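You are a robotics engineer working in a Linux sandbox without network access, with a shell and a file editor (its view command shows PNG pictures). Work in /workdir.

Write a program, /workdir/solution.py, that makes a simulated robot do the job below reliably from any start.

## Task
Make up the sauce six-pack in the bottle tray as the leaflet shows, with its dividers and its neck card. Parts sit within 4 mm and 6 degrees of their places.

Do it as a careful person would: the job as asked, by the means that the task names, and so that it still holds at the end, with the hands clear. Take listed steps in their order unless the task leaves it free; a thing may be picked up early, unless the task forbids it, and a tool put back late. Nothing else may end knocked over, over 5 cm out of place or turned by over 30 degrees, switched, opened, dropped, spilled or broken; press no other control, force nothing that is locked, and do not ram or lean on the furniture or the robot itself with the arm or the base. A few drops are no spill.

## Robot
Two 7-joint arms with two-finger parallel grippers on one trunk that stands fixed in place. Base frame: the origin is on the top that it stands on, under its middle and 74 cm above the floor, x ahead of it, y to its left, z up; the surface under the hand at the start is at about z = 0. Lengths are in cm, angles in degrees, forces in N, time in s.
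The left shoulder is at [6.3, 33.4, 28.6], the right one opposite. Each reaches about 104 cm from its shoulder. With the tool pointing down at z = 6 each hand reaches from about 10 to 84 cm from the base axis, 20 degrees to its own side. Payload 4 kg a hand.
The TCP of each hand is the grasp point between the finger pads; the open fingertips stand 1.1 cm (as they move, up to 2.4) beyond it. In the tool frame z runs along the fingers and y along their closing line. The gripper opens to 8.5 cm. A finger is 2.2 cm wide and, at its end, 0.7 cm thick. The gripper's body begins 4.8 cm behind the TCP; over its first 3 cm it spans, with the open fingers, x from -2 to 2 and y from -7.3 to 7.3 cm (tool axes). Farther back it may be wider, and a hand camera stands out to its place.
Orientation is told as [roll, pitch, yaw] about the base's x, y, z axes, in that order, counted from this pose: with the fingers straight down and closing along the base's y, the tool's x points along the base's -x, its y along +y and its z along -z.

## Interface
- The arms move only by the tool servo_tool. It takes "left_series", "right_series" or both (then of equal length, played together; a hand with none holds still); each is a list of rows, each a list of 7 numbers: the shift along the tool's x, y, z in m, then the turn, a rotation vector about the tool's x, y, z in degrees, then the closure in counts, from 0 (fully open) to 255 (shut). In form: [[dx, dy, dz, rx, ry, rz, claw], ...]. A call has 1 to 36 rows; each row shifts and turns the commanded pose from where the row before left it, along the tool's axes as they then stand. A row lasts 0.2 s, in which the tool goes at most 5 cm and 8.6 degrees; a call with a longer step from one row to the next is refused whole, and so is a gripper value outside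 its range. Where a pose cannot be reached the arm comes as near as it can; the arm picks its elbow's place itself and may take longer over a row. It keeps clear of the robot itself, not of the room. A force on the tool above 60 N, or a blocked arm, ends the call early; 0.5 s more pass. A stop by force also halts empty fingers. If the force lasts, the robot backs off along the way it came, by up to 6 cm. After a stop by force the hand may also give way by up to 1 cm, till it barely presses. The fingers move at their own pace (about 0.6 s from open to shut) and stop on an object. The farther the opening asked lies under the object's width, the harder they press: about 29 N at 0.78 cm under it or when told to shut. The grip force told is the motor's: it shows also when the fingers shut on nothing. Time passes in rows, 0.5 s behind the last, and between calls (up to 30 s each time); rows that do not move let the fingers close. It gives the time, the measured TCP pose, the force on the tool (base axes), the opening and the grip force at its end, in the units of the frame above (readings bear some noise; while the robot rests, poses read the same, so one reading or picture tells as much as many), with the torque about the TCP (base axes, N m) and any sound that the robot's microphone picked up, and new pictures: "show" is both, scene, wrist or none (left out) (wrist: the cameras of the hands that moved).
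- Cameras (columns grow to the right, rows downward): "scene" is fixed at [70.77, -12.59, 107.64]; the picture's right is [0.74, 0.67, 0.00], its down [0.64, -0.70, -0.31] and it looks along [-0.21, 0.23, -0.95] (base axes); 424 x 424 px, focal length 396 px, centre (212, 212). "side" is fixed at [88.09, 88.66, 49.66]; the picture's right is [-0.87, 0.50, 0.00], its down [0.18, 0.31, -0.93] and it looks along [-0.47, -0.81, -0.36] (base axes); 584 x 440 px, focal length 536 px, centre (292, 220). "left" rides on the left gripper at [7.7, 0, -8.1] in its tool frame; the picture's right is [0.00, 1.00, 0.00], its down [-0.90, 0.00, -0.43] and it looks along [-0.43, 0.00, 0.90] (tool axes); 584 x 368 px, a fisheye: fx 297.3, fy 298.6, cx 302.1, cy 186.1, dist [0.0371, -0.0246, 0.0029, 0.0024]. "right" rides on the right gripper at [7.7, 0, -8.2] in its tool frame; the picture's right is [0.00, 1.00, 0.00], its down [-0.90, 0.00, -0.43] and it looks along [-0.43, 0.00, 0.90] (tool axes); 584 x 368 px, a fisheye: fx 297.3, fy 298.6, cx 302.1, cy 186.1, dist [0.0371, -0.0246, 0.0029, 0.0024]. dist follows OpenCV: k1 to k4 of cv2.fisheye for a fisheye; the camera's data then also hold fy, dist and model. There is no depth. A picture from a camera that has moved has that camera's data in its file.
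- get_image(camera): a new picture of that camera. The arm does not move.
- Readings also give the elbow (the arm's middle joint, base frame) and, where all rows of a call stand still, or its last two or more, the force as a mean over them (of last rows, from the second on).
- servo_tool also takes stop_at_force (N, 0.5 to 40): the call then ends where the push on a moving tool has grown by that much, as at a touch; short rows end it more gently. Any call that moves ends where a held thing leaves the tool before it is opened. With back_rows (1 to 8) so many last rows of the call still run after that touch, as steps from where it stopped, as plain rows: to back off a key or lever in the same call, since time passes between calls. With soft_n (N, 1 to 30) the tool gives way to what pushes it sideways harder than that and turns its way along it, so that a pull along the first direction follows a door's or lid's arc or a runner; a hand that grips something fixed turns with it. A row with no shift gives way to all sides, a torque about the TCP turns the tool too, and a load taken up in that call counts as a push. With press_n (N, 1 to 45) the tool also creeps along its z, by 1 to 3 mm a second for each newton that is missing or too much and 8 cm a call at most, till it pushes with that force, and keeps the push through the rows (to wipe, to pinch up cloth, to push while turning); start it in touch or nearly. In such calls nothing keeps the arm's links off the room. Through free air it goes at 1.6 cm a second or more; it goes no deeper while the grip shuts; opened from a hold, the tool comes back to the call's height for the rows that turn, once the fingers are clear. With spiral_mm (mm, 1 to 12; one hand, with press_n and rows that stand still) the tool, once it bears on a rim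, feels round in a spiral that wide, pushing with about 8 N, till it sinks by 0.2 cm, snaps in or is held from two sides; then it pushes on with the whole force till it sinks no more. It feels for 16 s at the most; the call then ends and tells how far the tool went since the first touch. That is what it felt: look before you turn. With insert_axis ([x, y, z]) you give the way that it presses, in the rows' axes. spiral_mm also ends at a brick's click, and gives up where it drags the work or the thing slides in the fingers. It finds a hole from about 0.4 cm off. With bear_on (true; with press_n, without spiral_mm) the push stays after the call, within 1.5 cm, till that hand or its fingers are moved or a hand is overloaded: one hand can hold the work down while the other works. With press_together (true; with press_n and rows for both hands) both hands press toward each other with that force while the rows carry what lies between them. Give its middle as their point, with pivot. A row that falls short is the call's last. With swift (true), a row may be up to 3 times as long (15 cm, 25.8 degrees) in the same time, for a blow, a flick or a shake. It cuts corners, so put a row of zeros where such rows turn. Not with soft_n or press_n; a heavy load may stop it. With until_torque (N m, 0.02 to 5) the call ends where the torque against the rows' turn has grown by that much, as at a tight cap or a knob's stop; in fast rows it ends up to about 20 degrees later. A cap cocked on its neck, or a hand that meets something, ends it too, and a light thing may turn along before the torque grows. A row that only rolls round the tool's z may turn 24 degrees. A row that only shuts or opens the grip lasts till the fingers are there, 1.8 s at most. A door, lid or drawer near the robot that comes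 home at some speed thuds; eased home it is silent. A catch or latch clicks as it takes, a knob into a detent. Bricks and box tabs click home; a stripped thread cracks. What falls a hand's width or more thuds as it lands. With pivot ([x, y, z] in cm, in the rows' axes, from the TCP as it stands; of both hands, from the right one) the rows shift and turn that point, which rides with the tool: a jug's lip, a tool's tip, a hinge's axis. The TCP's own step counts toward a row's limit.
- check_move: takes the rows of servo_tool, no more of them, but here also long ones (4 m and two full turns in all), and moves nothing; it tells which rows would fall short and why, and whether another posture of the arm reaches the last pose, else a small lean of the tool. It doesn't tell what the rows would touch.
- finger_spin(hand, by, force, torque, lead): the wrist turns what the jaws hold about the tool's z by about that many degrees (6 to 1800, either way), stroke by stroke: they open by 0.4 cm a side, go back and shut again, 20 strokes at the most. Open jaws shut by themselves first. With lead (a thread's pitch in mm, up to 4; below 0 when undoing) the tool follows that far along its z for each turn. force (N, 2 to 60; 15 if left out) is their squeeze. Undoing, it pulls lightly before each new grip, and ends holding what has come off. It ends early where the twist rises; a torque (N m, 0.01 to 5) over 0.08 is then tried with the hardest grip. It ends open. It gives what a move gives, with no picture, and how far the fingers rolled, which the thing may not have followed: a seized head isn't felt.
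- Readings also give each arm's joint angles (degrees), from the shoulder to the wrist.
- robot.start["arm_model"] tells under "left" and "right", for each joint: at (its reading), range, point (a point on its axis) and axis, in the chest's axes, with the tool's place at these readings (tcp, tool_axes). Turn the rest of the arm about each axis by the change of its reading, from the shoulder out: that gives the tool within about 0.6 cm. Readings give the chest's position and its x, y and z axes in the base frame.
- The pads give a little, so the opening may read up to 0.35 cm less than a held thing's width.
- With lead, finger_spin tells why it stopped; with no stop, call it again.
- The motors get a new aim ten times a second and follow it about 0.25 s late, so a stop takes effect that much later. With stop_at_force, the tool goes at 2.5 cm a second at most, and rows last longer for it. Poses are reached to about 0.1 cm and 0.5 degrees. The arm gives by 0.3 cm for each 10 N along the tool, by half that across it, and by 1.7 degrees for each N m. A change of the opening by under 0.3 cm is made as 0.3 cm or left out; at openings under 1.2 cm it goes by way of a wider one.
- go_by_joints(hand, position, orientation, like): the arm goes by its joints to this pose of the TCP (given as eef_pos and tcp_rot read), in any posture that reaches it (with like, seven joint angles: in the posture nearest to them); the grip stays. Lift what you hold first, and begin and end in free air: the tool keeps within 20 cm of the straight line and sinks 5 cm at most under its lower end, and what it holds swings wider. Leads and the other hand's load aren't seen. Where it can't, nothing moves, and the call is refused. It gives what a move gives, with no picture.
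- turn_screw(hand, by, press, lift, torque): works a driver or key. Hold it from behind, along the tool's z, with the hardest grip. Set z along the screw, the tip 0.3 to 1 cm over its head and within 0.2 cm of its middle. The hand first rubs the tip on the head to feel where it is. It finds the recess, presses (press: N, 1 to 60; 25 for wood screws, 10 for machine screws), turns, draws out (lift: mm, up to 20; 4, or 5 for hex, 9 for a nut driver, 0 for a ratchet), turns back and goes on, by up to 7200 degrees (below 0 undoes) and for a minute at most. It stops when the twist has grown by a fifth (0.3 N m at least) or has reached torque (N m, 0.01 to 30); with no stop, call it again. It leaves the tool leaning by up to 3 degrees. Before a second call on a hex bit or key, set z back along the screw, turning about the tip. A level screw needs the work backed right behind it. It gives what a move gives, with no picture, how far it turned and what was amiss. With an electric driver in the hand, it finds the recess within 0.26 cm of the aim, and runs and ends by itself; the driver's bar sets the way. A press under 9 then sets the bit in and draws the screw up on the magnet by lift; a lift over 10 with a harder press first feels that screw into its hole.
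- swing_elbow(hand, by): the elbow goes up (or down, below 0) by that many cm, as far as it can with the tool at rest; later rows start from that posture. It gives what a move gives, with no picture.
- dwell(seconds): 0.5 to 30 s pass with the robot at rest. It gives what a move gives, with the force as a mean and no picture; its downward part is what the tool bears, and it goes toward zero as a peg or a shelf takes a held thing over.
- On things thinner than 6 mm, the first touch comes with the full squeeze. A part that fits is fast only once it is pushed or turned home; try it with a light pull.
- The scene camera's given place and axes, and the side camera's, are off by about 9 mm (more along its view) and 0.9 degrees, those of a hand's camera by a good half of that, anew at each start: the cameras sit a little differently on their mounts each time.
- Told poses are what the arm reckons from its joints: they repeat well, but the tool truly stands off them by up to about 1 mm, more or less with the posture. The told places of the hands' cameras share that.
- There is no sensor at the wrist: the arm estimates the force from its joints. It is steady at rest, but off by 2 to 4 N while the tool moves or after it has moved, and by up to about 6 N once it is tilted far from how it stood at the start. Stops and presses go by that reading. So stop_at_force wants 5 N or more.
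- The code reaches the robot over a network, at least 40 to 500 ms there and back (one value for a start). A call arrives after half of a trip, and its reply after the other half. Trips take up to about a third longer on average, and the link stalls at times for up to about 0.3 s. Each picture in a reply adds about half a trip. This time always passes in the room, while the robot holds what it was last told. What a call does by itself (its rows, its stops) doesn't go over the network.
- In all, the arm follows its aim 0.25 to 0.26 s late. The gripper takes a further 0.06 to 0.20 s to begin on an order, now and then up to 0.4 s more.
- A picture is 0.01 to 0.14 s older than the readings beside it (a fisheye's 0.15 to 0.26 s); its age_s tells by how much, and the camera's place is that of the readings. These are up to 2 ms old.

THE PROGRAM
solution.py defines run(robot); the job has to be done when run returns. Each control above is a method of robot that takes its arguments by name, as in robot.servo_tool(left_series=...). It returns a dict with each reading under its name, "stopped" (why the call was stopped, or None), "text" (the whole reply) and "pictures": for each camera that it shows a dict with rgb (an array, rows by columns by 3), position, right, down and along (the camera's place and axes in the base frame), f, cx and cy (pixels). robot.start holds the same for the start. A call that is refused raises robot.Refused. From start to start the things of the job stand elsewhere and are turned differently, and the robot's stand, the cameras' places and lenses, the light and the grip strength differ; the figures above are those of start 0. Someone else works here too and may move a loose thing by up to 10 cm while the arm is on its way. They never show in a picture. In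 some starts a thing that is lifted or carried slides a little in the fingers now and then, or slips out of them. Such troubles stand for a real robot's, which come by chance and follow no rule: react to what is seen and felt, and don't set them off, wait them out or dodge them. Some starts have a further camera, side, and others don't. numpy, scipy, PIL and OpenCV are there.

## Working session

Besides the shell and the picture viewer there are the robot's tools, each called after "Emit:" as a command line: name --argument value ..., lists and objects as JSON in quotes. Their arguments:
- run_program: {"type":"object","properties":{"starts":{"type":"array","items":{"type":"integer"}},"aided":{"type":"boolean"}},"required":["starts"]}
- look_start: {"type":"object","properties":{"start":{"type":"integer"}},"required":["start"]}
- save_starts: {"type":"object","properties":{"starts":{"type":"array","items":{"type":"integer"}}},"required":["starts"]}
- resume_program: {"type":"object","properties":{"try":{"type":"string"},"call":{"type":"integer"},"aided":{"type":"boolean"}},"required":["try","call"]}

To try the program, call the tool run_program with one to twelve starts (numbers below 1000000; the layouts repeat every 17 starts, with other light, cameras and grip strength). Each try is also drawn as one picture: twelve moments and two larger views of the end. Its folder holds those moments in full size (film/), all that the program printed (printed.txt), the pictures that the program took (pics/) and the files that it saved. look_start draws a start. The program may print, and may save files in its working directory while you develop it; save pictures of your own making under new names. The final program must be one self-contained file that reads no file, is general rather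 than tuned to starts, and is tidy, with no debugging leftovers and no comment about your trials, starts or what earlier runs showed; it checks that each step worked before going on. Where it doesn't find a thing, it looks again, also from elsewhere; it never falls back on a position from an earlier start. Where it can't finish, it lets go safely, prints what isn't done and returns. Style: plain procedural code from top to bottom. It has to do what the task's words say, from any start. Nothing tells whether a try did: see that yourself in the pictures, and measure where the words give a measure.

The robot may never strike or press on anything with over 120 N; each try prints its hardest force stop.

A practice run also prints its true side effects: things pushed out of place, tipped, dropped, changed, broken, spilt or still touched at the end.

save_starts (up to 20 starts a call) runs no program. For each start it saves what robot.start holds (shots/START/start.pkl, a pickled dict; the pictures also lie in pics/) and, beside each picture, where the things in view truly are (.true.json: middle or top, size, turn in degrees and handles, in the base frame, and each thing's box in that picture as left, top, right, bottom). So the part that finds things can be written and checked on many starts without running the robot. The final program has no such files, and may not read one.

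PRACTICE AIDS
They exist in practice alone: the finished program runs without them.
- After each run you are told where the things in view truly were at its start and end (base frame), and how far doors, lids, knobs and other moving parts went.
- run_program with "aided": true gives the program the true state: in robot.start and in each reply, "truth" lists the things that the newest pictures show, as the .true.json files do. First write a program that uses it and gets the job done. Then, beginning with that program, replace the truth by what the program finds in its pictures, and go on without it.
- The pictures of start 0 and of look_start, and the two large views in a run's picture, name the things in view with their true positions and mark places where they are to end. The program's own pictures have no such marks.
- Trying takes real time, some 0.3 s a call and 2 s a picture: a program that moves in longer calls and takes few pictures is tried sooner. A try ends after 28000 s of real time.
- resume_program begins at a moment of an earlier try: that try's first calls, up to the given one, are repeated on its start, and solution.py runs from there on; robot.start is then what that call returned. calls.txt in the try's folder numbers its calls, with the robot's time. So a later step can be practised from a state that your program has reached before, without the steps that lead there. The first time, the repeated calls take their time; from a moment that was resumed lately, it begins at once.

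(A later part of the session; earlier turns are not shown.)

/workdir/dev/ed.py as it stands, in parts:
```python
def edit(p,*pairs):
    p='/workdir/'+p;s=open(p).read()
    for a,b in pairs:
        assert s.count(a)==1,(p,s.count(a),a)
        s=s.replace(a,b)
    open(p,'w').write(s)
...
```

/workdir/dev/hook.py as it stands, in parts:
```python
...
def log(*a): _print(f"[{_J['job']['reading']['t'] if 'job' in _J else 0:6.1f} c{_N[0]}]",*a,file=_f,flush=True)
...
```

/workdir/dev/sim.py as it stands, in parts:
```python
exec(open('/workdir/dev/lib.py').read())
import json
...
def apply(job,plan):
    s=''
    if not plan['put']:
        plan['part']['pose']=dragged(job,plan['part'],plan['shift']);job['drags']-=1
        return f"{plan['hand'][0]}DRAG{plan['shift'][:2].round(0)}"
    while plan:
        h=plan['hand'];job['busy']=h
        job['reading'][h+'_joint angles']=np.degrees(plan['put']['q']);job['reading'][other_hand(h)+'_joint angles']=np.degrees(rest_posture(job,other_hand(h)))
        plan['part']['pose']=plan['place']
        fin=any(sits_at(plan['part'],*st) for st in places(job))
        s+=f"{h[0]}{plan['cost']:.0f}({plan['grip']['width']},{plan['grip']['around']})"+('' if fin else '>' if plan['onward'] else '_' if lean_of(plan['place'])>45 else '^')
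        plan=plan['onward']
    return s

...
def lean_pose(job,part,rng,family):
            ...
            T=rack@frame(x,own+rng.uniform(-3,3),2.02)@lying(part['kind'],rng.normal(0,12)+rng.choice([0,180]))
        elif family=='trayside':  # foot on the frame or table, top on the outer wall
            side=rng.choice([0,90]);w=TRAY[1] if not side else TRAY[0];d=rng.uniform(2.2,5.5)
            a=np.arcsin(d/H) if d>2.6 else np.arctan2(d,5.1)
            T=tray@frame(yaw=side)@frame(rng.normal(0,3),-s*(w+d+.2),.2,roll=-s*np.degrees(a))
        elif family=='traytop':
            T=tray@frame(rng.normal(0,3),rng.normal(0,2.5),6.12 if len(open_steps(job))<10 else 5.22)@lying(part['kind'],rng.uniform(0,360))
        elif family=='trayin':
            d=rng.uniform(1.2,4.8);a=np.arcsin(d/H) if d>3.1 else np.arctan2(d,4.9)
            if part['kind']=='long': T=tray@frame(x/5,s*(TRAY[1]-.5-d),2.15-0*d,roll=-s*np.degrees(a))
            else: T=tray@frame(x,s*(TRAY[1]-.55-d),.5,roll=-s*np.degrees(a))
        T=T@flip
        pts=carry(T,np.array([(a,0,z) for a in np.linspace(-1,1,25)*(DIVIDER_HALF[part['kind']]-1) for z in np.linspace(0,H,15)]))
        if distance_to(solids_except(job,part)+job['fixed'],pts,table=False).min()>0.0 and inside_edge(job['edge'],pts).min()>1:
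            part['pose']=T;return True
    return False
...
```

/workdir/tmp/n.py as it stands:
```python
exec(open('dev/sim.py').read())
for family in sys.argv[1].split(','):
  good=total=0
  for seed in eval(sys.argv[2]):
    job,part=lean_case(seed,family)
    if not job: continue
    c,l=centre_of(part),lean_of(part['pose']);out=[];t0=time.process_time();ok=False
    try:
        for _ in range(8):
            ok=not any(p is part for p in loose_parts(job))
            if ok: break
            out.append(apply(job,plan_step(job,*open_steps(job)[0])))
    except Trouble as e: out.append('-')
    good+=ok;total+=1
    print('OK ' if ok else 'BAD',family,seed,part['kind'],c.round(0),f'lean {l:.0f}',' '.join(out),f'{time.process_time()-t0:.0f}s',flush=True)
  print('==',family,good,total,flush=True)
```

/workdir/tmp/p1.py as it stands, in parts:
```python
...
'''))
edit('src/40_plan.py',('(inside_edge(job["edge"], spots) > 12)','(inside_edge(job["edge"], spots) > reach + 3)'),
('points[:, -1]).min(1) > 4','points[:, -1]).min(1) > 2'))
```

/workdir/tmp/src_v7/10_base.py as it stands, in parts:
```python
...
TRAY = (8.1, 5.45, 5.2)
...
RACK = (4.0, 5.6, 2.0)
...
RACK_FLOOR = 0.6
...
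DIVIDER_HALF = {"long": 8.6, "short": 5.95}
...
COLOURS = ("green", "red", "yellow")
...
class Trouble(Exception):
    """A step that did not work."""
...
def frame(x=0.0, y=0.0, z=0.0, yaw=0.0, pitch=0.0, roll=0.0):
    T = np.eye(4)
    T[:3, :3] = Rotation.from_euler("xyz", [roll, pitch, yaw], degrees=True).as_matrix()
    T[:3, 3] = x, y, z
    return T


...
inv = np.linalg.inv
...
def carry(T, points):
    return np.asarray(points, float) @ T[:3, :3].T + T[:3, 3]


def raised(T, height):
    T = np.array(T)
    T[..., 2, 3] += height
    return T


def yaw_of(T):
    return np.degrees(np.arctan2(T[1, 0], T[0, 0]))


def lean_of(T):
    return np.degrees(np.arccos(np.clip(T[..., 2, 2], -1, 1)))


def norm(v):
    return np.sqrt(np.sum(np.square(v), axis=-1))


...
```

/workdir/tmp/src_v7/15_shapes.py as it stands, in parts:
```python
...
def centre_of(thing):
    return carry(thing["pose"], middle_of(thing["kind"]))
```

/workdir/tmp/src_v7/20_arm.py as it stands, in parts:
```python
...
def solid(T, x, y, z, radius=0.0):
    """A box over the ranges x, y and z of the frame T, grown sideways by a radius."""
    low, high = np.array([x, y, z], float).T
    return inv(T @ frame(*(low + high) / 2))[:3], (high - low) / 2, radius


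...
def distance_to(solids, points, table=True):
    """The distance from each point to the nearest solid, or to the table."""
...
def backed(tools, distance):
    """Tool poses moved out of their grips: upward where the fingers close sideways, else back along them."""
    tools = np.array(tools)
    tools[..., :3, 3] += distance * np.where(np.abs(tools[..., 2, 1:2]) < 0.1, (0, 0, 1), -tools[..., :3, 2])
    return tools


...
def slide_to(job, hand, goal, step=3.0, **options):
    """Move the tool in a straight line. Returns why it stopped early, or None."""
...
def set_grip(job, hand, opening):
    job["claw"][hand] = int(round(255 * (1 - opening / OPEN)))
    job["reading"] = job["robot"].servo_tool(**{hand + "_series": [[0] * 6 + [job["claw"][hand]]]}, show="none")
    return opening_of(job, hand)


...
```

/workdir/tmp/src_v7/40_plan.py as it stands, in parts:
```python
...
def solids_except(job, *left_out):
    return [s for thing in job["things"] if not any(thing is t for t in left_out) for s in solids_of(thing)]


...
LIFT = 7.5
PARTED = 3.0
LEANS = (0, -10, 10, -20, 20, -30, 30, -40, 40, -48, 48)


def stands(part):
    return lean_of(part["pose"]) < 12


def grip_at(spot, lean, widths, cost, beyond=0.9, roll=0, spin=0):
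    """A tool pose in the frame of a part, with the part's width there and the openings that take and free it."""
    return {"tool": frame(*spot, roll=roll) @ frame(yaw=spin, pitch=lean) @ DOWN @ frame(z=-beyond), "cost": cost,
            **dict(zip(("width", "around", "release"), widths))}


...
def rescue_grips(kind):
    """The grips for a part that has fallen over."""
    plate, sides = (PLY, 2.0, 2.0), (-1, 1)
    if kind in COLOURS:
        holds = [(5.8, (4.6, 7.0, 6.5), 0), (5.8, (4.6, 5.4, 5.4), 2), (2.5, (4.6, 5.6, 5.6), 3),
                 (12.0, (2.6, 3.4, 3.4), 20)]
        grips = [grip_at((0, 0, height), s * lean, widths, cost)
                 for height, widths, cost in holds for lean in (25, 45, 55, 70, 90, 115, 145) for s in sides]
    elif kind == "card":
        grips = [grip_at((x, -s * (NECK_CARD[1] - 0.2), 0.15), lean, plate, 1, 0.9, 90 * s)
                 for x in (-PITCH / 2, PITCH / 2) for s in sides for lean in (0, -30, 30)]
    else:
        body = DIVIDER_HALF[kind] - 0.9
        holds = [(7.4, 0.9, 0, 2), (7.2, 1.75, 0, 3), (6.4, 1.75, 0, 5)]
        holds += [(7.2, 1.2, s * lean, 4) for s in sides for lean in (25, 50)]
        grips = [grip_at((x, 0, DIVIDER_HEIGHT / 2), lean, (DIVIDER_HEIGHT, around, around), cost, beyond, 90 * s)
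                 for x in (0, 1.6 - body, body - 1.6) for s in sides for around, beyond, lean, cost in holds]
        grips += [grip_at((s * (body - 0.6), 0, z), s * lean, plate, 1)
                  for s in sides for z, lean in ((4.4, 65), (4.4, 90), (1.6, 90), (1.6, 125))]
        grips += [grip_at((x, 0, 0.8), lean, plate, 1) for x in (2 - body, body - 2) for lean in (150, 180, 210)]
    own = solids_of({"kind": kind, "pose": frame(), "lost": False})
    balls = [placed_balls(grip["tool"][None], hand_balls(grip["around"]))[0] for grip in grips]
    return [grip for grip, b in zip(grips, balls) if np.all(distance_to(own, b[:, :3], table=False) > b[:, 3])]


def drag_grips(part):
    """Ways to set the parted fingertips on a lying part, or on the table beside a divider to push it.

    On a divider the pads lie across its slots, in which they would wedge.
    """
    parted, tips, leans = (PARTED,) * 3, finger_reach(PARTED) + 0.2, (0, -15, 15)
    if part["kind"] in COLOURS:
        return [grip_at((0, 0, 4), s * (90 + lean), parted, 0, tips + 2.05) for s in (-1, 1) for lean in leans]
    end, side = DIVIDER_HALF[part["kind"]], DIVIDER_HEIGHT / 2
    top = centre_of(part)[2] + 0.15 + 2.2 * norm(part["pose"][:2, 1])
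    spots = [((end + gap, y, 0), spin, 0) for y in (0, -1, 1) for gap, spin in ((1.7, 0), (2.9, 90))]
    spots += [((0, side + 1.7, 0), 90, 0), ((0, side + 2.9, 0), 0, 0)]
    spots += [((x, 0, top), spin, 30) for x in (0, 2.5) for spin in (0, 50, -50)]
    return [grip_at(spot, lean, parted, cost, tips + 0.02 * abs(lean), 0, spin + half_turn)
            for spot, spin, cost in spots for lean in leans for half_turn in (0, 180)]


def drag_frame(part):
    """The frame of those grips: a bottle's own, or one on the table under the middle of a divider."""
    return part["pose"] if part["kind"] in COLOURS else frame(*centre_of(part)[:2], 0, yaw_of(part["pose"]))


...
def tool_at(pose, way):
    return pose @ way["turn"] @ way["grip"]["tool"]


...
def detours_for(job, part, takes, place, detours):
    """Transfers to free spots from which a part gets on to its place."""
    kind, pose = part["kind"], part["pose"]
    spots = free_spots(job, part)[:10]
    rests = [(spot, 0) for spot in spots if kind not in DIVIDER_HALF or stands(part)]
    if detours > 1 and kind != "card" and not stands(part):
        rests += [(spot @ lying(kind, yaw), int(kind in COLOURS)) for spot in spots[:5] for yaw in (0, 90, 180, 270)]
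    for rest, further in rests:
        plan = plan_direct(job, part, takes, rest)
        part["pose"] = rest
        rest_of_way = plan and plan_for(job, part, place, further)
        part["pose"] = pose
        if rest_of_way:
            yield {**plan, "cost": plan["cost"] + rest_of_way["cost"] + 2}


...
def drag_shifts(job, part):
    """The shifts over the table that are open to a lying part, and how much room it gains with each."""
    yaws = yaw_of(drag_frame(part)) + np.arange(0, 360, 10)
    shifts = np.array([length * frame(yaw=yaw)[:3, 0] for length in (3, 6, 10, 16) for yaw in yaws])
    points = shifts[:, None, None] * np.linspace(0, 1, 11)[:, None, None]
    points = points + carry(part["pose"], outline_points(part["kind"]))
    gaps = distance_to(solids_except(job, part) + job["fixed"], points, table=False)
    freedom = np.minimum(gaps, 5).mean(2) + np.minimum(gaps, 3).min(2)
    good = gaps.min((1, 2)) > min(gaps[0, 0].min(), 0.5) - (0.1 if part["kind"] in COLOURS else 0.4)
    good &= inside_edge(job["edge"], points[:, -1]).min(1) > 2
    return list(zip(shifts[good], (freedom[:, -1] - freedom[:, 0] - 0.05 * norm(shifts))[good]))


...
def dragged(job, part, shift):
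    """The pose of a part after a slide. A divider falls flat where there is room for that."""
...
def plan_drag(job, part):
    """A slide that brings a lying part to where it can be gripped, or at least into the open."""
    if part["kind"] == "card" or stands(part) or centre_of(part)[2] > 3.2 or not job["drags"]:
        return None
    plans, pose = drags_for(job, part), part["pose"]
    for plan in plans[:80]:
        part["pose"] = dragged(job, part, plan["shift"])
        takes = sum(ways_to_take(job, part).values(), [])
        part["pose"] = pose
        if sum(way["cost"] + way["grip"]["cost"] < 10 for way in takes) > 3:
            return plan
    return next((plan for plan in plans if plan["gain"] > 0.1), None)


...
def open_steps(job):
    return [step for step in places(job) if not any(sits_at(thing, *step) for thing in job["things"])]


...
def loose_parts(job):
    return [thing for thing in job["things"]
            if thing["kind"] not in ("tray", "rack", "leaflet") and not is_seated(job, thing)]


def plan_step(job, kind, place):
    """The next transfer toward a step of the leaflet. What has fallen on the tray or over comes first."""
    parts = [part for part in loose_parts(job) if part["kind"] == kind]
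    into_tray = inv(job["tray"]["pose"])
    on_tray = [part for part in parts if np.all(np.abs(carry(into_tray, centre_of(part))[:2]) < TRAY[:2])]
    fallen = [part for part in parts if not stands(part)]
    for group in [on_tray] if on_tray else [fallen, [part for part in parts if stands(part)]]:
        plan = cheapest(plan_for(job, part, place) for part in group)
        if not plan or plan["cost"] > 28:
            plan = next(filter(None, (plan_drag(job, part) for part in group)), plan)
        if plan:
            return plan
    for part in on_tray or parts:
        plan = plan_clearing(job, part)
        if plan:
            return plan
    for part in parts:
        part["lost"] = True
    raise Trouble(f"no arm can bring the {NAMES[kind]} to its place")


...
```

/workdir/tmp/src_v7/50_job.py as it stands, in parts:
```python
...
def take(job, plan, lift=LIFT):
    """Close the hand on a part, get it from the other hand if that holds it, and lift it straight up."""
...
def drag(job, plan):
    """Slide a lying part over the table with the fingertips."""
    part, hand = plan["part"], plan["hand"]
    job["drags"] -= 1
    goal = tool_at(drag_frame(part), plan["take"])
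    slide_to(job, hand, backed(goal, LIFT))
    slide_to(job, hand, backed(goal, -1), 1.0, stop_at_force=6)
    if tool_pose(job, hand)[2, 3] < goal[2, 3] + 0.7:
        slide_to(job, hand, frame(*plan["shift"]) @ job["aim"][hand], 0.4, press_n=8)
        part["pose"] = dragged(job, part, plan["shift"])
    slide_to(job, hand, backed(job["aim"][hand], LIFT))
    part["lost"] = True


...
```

```bash
cd /workdir && cat > tmp/p.py <<'EOF'
import sys;sys.path.insert(0,'/workdir/dev')
from ed import *
edit('src/40_plan.py',
('''        grips += [grip_at((x, 0, 0.8), lean, plate, 1) for x in (2 - body, body - 2) for lean in (150, 180, 210)]
''','''        grips += [grip_at((s * x, 0, z), s * lean, plate, 2, 1.4)
                  for s in sides for x, z in ((body + 0.2, 4.4), (body - 0.7, 1.6)) for lean in (0, 20, 35, 50)]
        grips += [grip_at((x, 0, 0.8), lean, plate, 1) for x in (2 - body, body - 2) for lean in (150, 180, 210)]
'''),
('''PARTED = 3.0
''','''PARTED = 3.0
OVER_RACK = RACK[2] + 0.3
'''),
('''def grip_at(spot''','''def is_perched(part):
    """Whether a fallen part is too high up to be resting on the table."""
    return centre_of(part)[2] > 3.2


def grip_at(spot'''),
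('''    """Ways to set the parted fingertips on a lying part, or on the table beside a divider to push it.
''','''    """Ways to set the parted fingertips on a lying part, or beside a divider to push it.
'''),
('''    spots += [((x, 0, top), spin, 30) for x in (0, 2.5) for spin in (0, 50, -50)]
    return [grip_at(spot, lean, parted, cost, tips + 0.02 * abs(lean), 0, spin + half_turn)
''','''    if is_perched(part):
        spots = [((end + 2.9, y, OVER_RACK), 90, abs(y)) for y in (0, -0.6, 0.6, -1.2, 1.2)]
    spots += [((x, 0, top), spin, 30) for x in (0, 2.5) for spin in (0, 50, -50)]
    return [{**grip_at(spot, lean, parted, cost, tips + 0.02 * abs(lean), 0, spin + half_turn),
             "hovers": spot[2] == OVER_RACK}
'''),
('''    rests = [(spot, 0) for spot in spots if kind not in DIVIDER_HALF or stands(part)]
''','''    rests = [(spot, 0) for spot in spots if kind not in DIVIDER_HALF or lean_of(pose) < 75]
'''),
('''    """The shifts over the table that are open to a lying part, and how much room it gains with each."""
    yaws = yaw_of(drag_frame(part)) + np.arange(0, 360, 10)
    shifts = np.array([length * frame(yaw=yaw)[:3, 0] for length in (3, 6, 10, 16) for yaw in yaws])
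''','''    """The shifts that are open to a fallen part, and how much room it gains with each.

    A perched divider is only slid along until an end stands out.
    """
    lengths, step = ((3.5,), 180) if is_perched(part) else ((3, 6, 10, 16), 10)
    yaws = yaw_of(drag_frame(part)) + np.arange(0, 360, step)
    shifts = np.array([length * frame(yaw=yaw)[:3, 0] for length in lengths for yaw in yaws])
'''),
('''    if part["kind"] == "card" or stands(part) or centre_of(part)[2] > 3.2 or not job["drags"]:
''','''    if part["kind"] == "card" or stands(part) or is_perched(part) and part["kind"] in COLOURS or not job["drags"]:
'''))
edit('src/50_job.py',
('''    """Slide a lying part over the table with the fingertips."""
    part, hand = plan["part"], plan["hand"]
''','''    """Slide a fallen part with the fingertips, which bear on it or on the table unless they pass over the rack."""
    part, hand, hovers = plan["part"], plan["hand"], plan["grip"].get("hovers")
'''),
('''    slide_to(job, hand, backed(goal, -1), 1.0, stop_at_force=6)
''','''    slide_to(job, hand, backed(goal, 0 if hovers else -1), 1.0, stop_at_force=6)
'''),
('''        slide_to(job, hand, frame(*plan["shift"]) @ job["aim"][hand], 0.4, press_n=8)
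''','''        touch = {"stop_at_force": 10} if hovers else {"press_n": 8}
        slide_to(job, hand, frame(*plan["shift"]) @ job["aim"][hand], 0.4, **touch)
'''))
EOF
python tmp/p.py && python - <<'EOF'
import re
p='/workdir/dev/sim.py';s=open(p).read()
s=s.replace("plan['part']['pose']=dragged(job,plan['part'],plan['shift']);","plan['part']['pose']=dragged(job,plan['part'],plan['shift']*(.8 if plan['grip'].get('hovers') else 1));")
s=s.replace("DRAG{plan['shift'][:2].round(0)}\"","{'PUSH' if plan['grip'].get('hovers') else 'RUB' if plan['grip']['cost']>20 else 'DRAG'}{plan['shift'][:2].round(0)}\"")
s=s.replace("""            d=rng.uniform(1.2,4.8);a=np.arcsin(d/H) if d>3.1 else np.arctan2(d,4.9)
            if part['kind']=='long': T=tray@frame(x/5,s*(TRAY[1]-.5-d),2.15-0*d,roll=-s*np.degrees(a))
            else: T=tray@frame(x,s*(TRAY[1]-.55-d),.5,roll=-s*np.degrees(a))
""","""            d=rng.uniform(1.2,4.3);a=np.arcsin(d/H) if d>2.9 else np.arctan2(d,4.9)
            if part['kind']=='long':
                if rng.random()<.5: T=tray@frame(0,rng.uniform(-3,3),5.4,roll=rng.uniform(-80,80))@frame(z=-3.1)
                else: T=tray@frame(s*1.3,rng.uniform(-2,2),3.35,yaw=rng.normal(0,5),pitch=-s*19)@frame(roll=rng.choice([-90,90]))@frame(z=-2.9)
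            elif rng.random()<.5: T=tray@frame(x,s*(TRAY[1]-.55-d),.72,roll=-s*np.degrees(a))
            else: T=tray@frame(x,s*(.4+d),.72,roll=s*np.degrees(a))
""")
open(p,'w').write(s)
EOF
export OMP_NUM_THREADS=1; (timeout 560 python tmp/n.py neighbour 'range(34)' > tmp/n0.txt 2>&1 & timeout 560 python tmp/n.py trayin 'range(34)' > tmp/n1.txt 2>&1; wait); cat tmp/n0.txt tmp/n1.txt
```

```text
OK  neighbour 0 short [ 38. -19.   5.] lean 21 lPUSH[0. 4.] l13(0.3,2.0)>r15(0.3,2.6) 1s
OK  neighbour 1 long [23. -1.  4.] lean 60 r19(0.3,2.0)>l14(0.3,2.6) 2s
OK  neighbour 2 short [24. 50.  5.] lean 24 lPUSH[ 0. -4.] r15(0.3,2.0)>l13(0.3,2.6) 2s
OK  neighbour 3 short [ 37. -19.   4.] lean 40 lPUSH[0. 4.] r20(0.3,2.0)^ r2(0.3,2.6) 5s
OK  neighbour 4 short [ 21. -11.   5.] lean 23 l15(0.3,2.0)>r12(0.3,2.6) 1s
OK  neighbour 5 short [22. 50.  5.] lean 31 lPUSH[-0.  4.] l17(0.3,2.0)>r11(0.3,2.6) 4s
OK  neighbour 6 long [53. 43.  5.] lean 34 r19(0.3,2.0)>l10(0.3,2.6) 14s
OK  neighbour 7 short [22. 50.  5.] lean 29 lPUSH[-0.  4.] l14(0.3,2.0)>r14(0.3,2.6) 7s
OK  neighbour 8 short [ 37. -39.   4.] lean 37 rPUSH[0. 4.] r18(5.8,7.4)>l9(0.3,2.6) 1s
OK  neighbour 9 long [55. 44.  4.] lean 49 l18(0.3,2.0)>r12(0.3,2.6) 39s
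OK  neighbour 10 short [22. 51.  5.] lean 26 lPUSH[-0.  4.] l13(0.3,2.0)^ r4(0.3,2.6) 41s
OK  neighbour 11 long [18. 12.  5.] lean 21 l12(0.3,2.0)>r14(0.3,2.6) 4s
OK  neighbour 12 short [24. 49.  5.] lean 27 lPUSH[-0. -4.] r17(0.3,2.0)>l13(0.3,2.6) 19s
OK  neighbour 13 short [ 13. -19.   5.] lean 30 lRUB[2. 2.] l14(0.3,2.0)>r14(0.3,2.6) 1s
OK  neighbour 14 long [12. -1.  4.] lean 54 l17(0.3,2.0)>r11(0.3,2.6) 1s
OK  neighbour 15 short [22. 52.  5.] lean 22 lPUSH[-0.  4.] l13(0.3,2.0)>r14(0.3,2.6) 6s
OK  neighbour 16 short [23. 49.  5.] lean 33 lPUSH[-0.  4.] lPUSH[-0.  4.] l14(0.3,2.0)^ r4(0.3,2.6) 27s
OK  neighbour 17 short [ 37. -21.   5.] lean 34 rPUSH[-0. -4.] r15(0.3,2.0)>l14(0.3,2.6) 2s
OK  neighbour 18 short [26. -4.  5.] lean 23 lPUSH[2. 2.] l18(0.3,2.0)>r11(0.3,2.6) 2s
OK  neighbour 19 short [24. 50.  5.] lean 22 lPUSH[-0. -4.] r14(0.3,2.0)>l13(0.3,2.6) 2s
OK  neighbour 20 short [ 37. -18.   4.] lean 38 l19(0.3,2.0)>r11(0.3,2.6) 2s
OK  neighbour 21 long [18. -9.  5.] lean 24 l13(0.3,2.0)>r10(0.3,2.6) 2s
OK  neighbour 22 short [23. 52.  4.] lean 43 l19(0.3,2.0)>r11(0.3,2.6) 3s
OK  neighbour 23 long [54. 45.  5.] lean 25 r18(0.3,2.0)>l10(0.3,2.6) 17s
OK  neighbour 24 long [27. 50.  4.] lean 38 l18(0.3,2.0)>r13(0.3,2.6) 72s
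OK  neighbour 25 short [ 38. -39.   3.] lean 63 rPUSH[0. 4.] l18(5.8,7.2)>r9(0.3,2.6) 1s
OK  neighbour 26 short [50. 47.  4.] lean 46 lPUSH[-2. -2.] l19(5.8,7.2)>r12(0.3,2.6) 15s
OK  neighbour 27 long [27. 49.  5.] lean 32 r20(0.3,2.0)^ r1(0.3,2.6) 36s
OK  neighbour 28 short [20.  8.  5.] lean 21 rPUSH[-2. -2.] l12(0.3,2.0)>r14(0.3,2.6) 4s
OK  neighbour 29 short [24. 50.  5.] lean 30 lPUSH[-0. -4.] r18(0.3,2.0)>l13(0.3,2.6) 14s
OK  neighbour 30 long [ 10. -16.   4.] lean 40 l15(0.3,2.0)>r12(0.3,2.6) 1s
OK  neighbour 31 short [17.  1.  4.] lean 37 lPUSH[0. 4.] l15(0.3,2.0)>r14(0.3,2.6) 2s
OK  neighbour 32 short [23. 50.  5.] lean 32 lPUSH[-0. -4.] l14(0.3,2.0)>r14(0.3,2.6) 6s
OK  neighbour 33 short [24. 49.  5.] lean 30 lPUSH[-0. -4.] r15(0.3,2.0)>l12(0.3,2.6) 4s
== neighbour 34 34
BAD trayin 0 short [39.  4.  4.] lean 14 - 0s
BAD trayin 1 short [44. 13.  3.] lean 46 l1(2.6,5.0)^ - 17s
BAD trayin 2 short [24. 25.  4.] lean 16 l1(2.6,5.0)^ l3(2.6,5.0)^ - 3s
OK  trayin 3 short [41.  3.  3.] lean 19 rRUB[-0. -4.] l13(0.3,2.0)>r12(0.3,2.6) 1s
BAD trayin 4 short [39.  2.  3.] lean 20 l1(2.6,5.0)^ - 2s
BAD trayin 5 short [21. 26.  4.] lean 16 l4(2.6,5.0)^ - 2s
BAD trayin 6 short [30. 32.  3.] lean 24 l2(2.6,5.0)^ - 1s
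BAD trayin 7 short [24. 25.  3.] lean 21 l1(2.6,5.0)^ - 2s
OK  trayin 8 short [ 42. -17.   3.] lean 39 lRUB[ 0. 16.] l9(0.3,2.6) 6s
OK  trayin 9 short [35. 32.  3.] lean 38 rRUB[  1. -16.] l12(5.8,7.2)>r10(0.3,2.6) 13s
BAD trayin 10 short [23. 26.  3.] lean 45 l1(2.6,5.0)^ - 7s
OK  trayin 11 long [37. 26.  5.] lean 69 l12(5.8,7.4)>r10(0.3,2.6) 2s
OK  trayin 12 short [24. 24.  3.] lean 20 lRUB[-0. -4.] l18(0.3,2.0)>r10(0.3,2.6) 5s
BAD trayin 13 short [31. -2.  3.] lean 27 - 0s
OK  trayin 14 long [20. 26.  3.] lean 90 r14(5.8,7.2)>l10(0.3,2.6) 0s
OK  trayin 15 short [23. 23.  3.] lean 31 rRUB[ 8. 14.] l14(5.8,7.2)>r14(0.3,2.6) 11s
BAD trayin 16 short [21. 24.  3.] lean 25 l1(2.6,5.0)^ - 1s
BAD trayin 17 short [36.  5.  3.] lean 20 - 1s
BAD trayin 18 short [47. 10.  3.] lean 17 l1(2.6,5.0)^ - 2s
BAD trayin 19 short [16. 25.  4.] lean 16 l3(2.6,5.0)^ l1(2.6,5.0)^ - 2s
BAD trayin 20 short [44.  7.  3.] lean 30 l1(2.6,5.0)^ - 2s
BAD trayin 21 long [38.  4.  5.] lean 79 l1(2.6,5.0)^ - 2s
OK  trayin 22 short [23. 27.  3.] lean 34 rRUB[10.  0.] l12(5.8,7.2)>r10(0.3,2.6) 9s
OK  trayin 23 long [32. 30.  3.] lean 90 lRUB[-2. -3.] l18(5.8,7.2)>r10(0.3,2.6) 13s
BAD trayin 24 short [22. 26.  3.] lean 29 l1(2.6,5.0)^ l4(2.6,5.0)^ - 2s
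BAD trayin 25 short [ 36. -16.   3.] lean 26 - 1s
BAD trayin 26 short [31. 33.  3.] lean 25 l1(2.6,5.0)^ l2(0.3,3.0)^ l1(2.6,5.0)^ - 2s
OK  trayin 27 long [21. 24.  3.] lean 90 r14(5.8,7.2)>l10(0.3,2.6) 3s
BAD trayin 28 short [42. 21.  4.] lean 15 l1(2.6,5.0)^ l0(2.6,5.0)^ - 3s
BAD trayin 29 short [18. 25.  3.] lean 32 - 0s
OK  trayin 30 long [30. -3.  3.] lean 90 lRUB[-3. -2.] l10(5.8,7.4)>r8(0.3,2.6) 1s
BAD trayin 31 short [22. 26.  3.] lean 29 l3(2.6,5.0)^ l0(2.6,5.0)^ l2(2.6,5.0)^ - 3s
BAD trayin 32 short [22. 26.  3.] lean 30 - 0s
BAD trayin 33 short [18. 26.  3.] lean 36 l1(2.6,5.0)^ - 1s
== trayin 11 34
```

```bash
cd /workdir && cat > tmp/p.py <<'EOF'
import sys;sys.path.insert(0,'/workdir/dev')
from ed import *
edit('src/40_plan.py',
('''    gaps = distance_to(solids_except(job, part) + job["fixed"], points, table=False)
    freedom''','''    whole_tray = solid(job["tray"]["pose"], *[(-half, half) for half in TRAY])
    gaps = distance_to([whole_tray, *solids_except(job, part), *job["fixed"]], points, table=False)
    freedom'''),
('''    if part["kind"] == "card" or stands(part) or is_perched(part) and part["kind"] in COLOURS or not job["drags"]:
''','''    fallen = not stands(part) and (part["kind"] in DIVIDER_HALF or part["kind"] in COLOURS and not is_perched(part))
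    if not fallen or is_over_tray(job, part) or not job["drags"]:
'''),
('''def grip_at(spot''','''def is_over_tray(job, part):
    return np.all(np.abs(carry(inv(job["tray"]["pose"]), centre_of(part))[:2]) < TRAY[:2])


def grip_at(spot'''),
('''    into_tray = inv(job["tray"]["pose"])
    on_tray = [part for part in parts if np.all(np.abs(carry(into_tray, centre_of(part))[:2]) < TRAY[:2])]
''','''    on_tray = [part for part in parts if is_over_tray(job, part)]
'''))
EOF
python tmp/p.py && cat > dev/inject2.py <<'EOF'


# ================================================================ practice only: let dividers fall on the rack
_R={}
def _rng(job):
    if 'r' not in _R: _R['r']=np.random.default_rng(int(np.asarray(job['robot'].start['pictures']['scene']['rgb']).sum())+_N[0])
    return _R['r']
_transfer=transfer
def transfer(job,plan):
    rng=_rng(job);part,hand=plan['part'],plan['hand']
    inrack=stands(part) and abs(part['pose'][2,3]-RACK_FLOOR)<.1
    if job['held'] or not inrack or part.get('tested',0)>=2: return _transfer(job,plan)
    part['tested']=part.get('tested',0)+1
    near=[p for p in loose_parts(job) if p is not part and p['kind'] in DIVIDER_HALF and norm(centre_of(p)-centre_of(part))<5]
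    T=part['pose'];tool=tool_at(T,plan['take'])
    if near and (part['tested']==2 or rng.random()<.6):
        take(job,plan,1.7);s=np.sign(carry(inv(T),centre_of(near[0]))[1]);y=rng.uniform(-.6,1.2)
        new=T@frame(rng.normal(0,.4),s*y,1.65,roll=-s*11)
        slide_to(job,hand,new@inv(T)@tool,1.0,stop_at_force=8);log('INJECT lean',part['kind'],round(y,2))
        set_grip(job,hand,1.0);slide_to(job,hand,job['aim'][hand]@frame(z=-5),1.0)
    else:
        take(job,plan,rng.uniform(5,7.5));y=rng.normal(0,.4)
        slide_to(job,hand,T@frame(0,y,0)@inv(T)@job['aim'][hand]);log('INJECT drop',part['kind'],round(y,2))
        set_grip(job,hand,1.1);slide_to(job,hand,raised(job['aim'][hand],4))
    set_grip(job,hand,0)
    raise Trouble(f'INJECT {_N[0]}')
_work_on=work_on
def work_on(job):
    if len(open_steps(job))<=7 and not job['held'] and not any(t['lost'] for t in job['things']): return True
    return _work_on(job)
EOF
./build.sh dev/hook.py dev/inject2.py
```

```text
2172 solution.py
```

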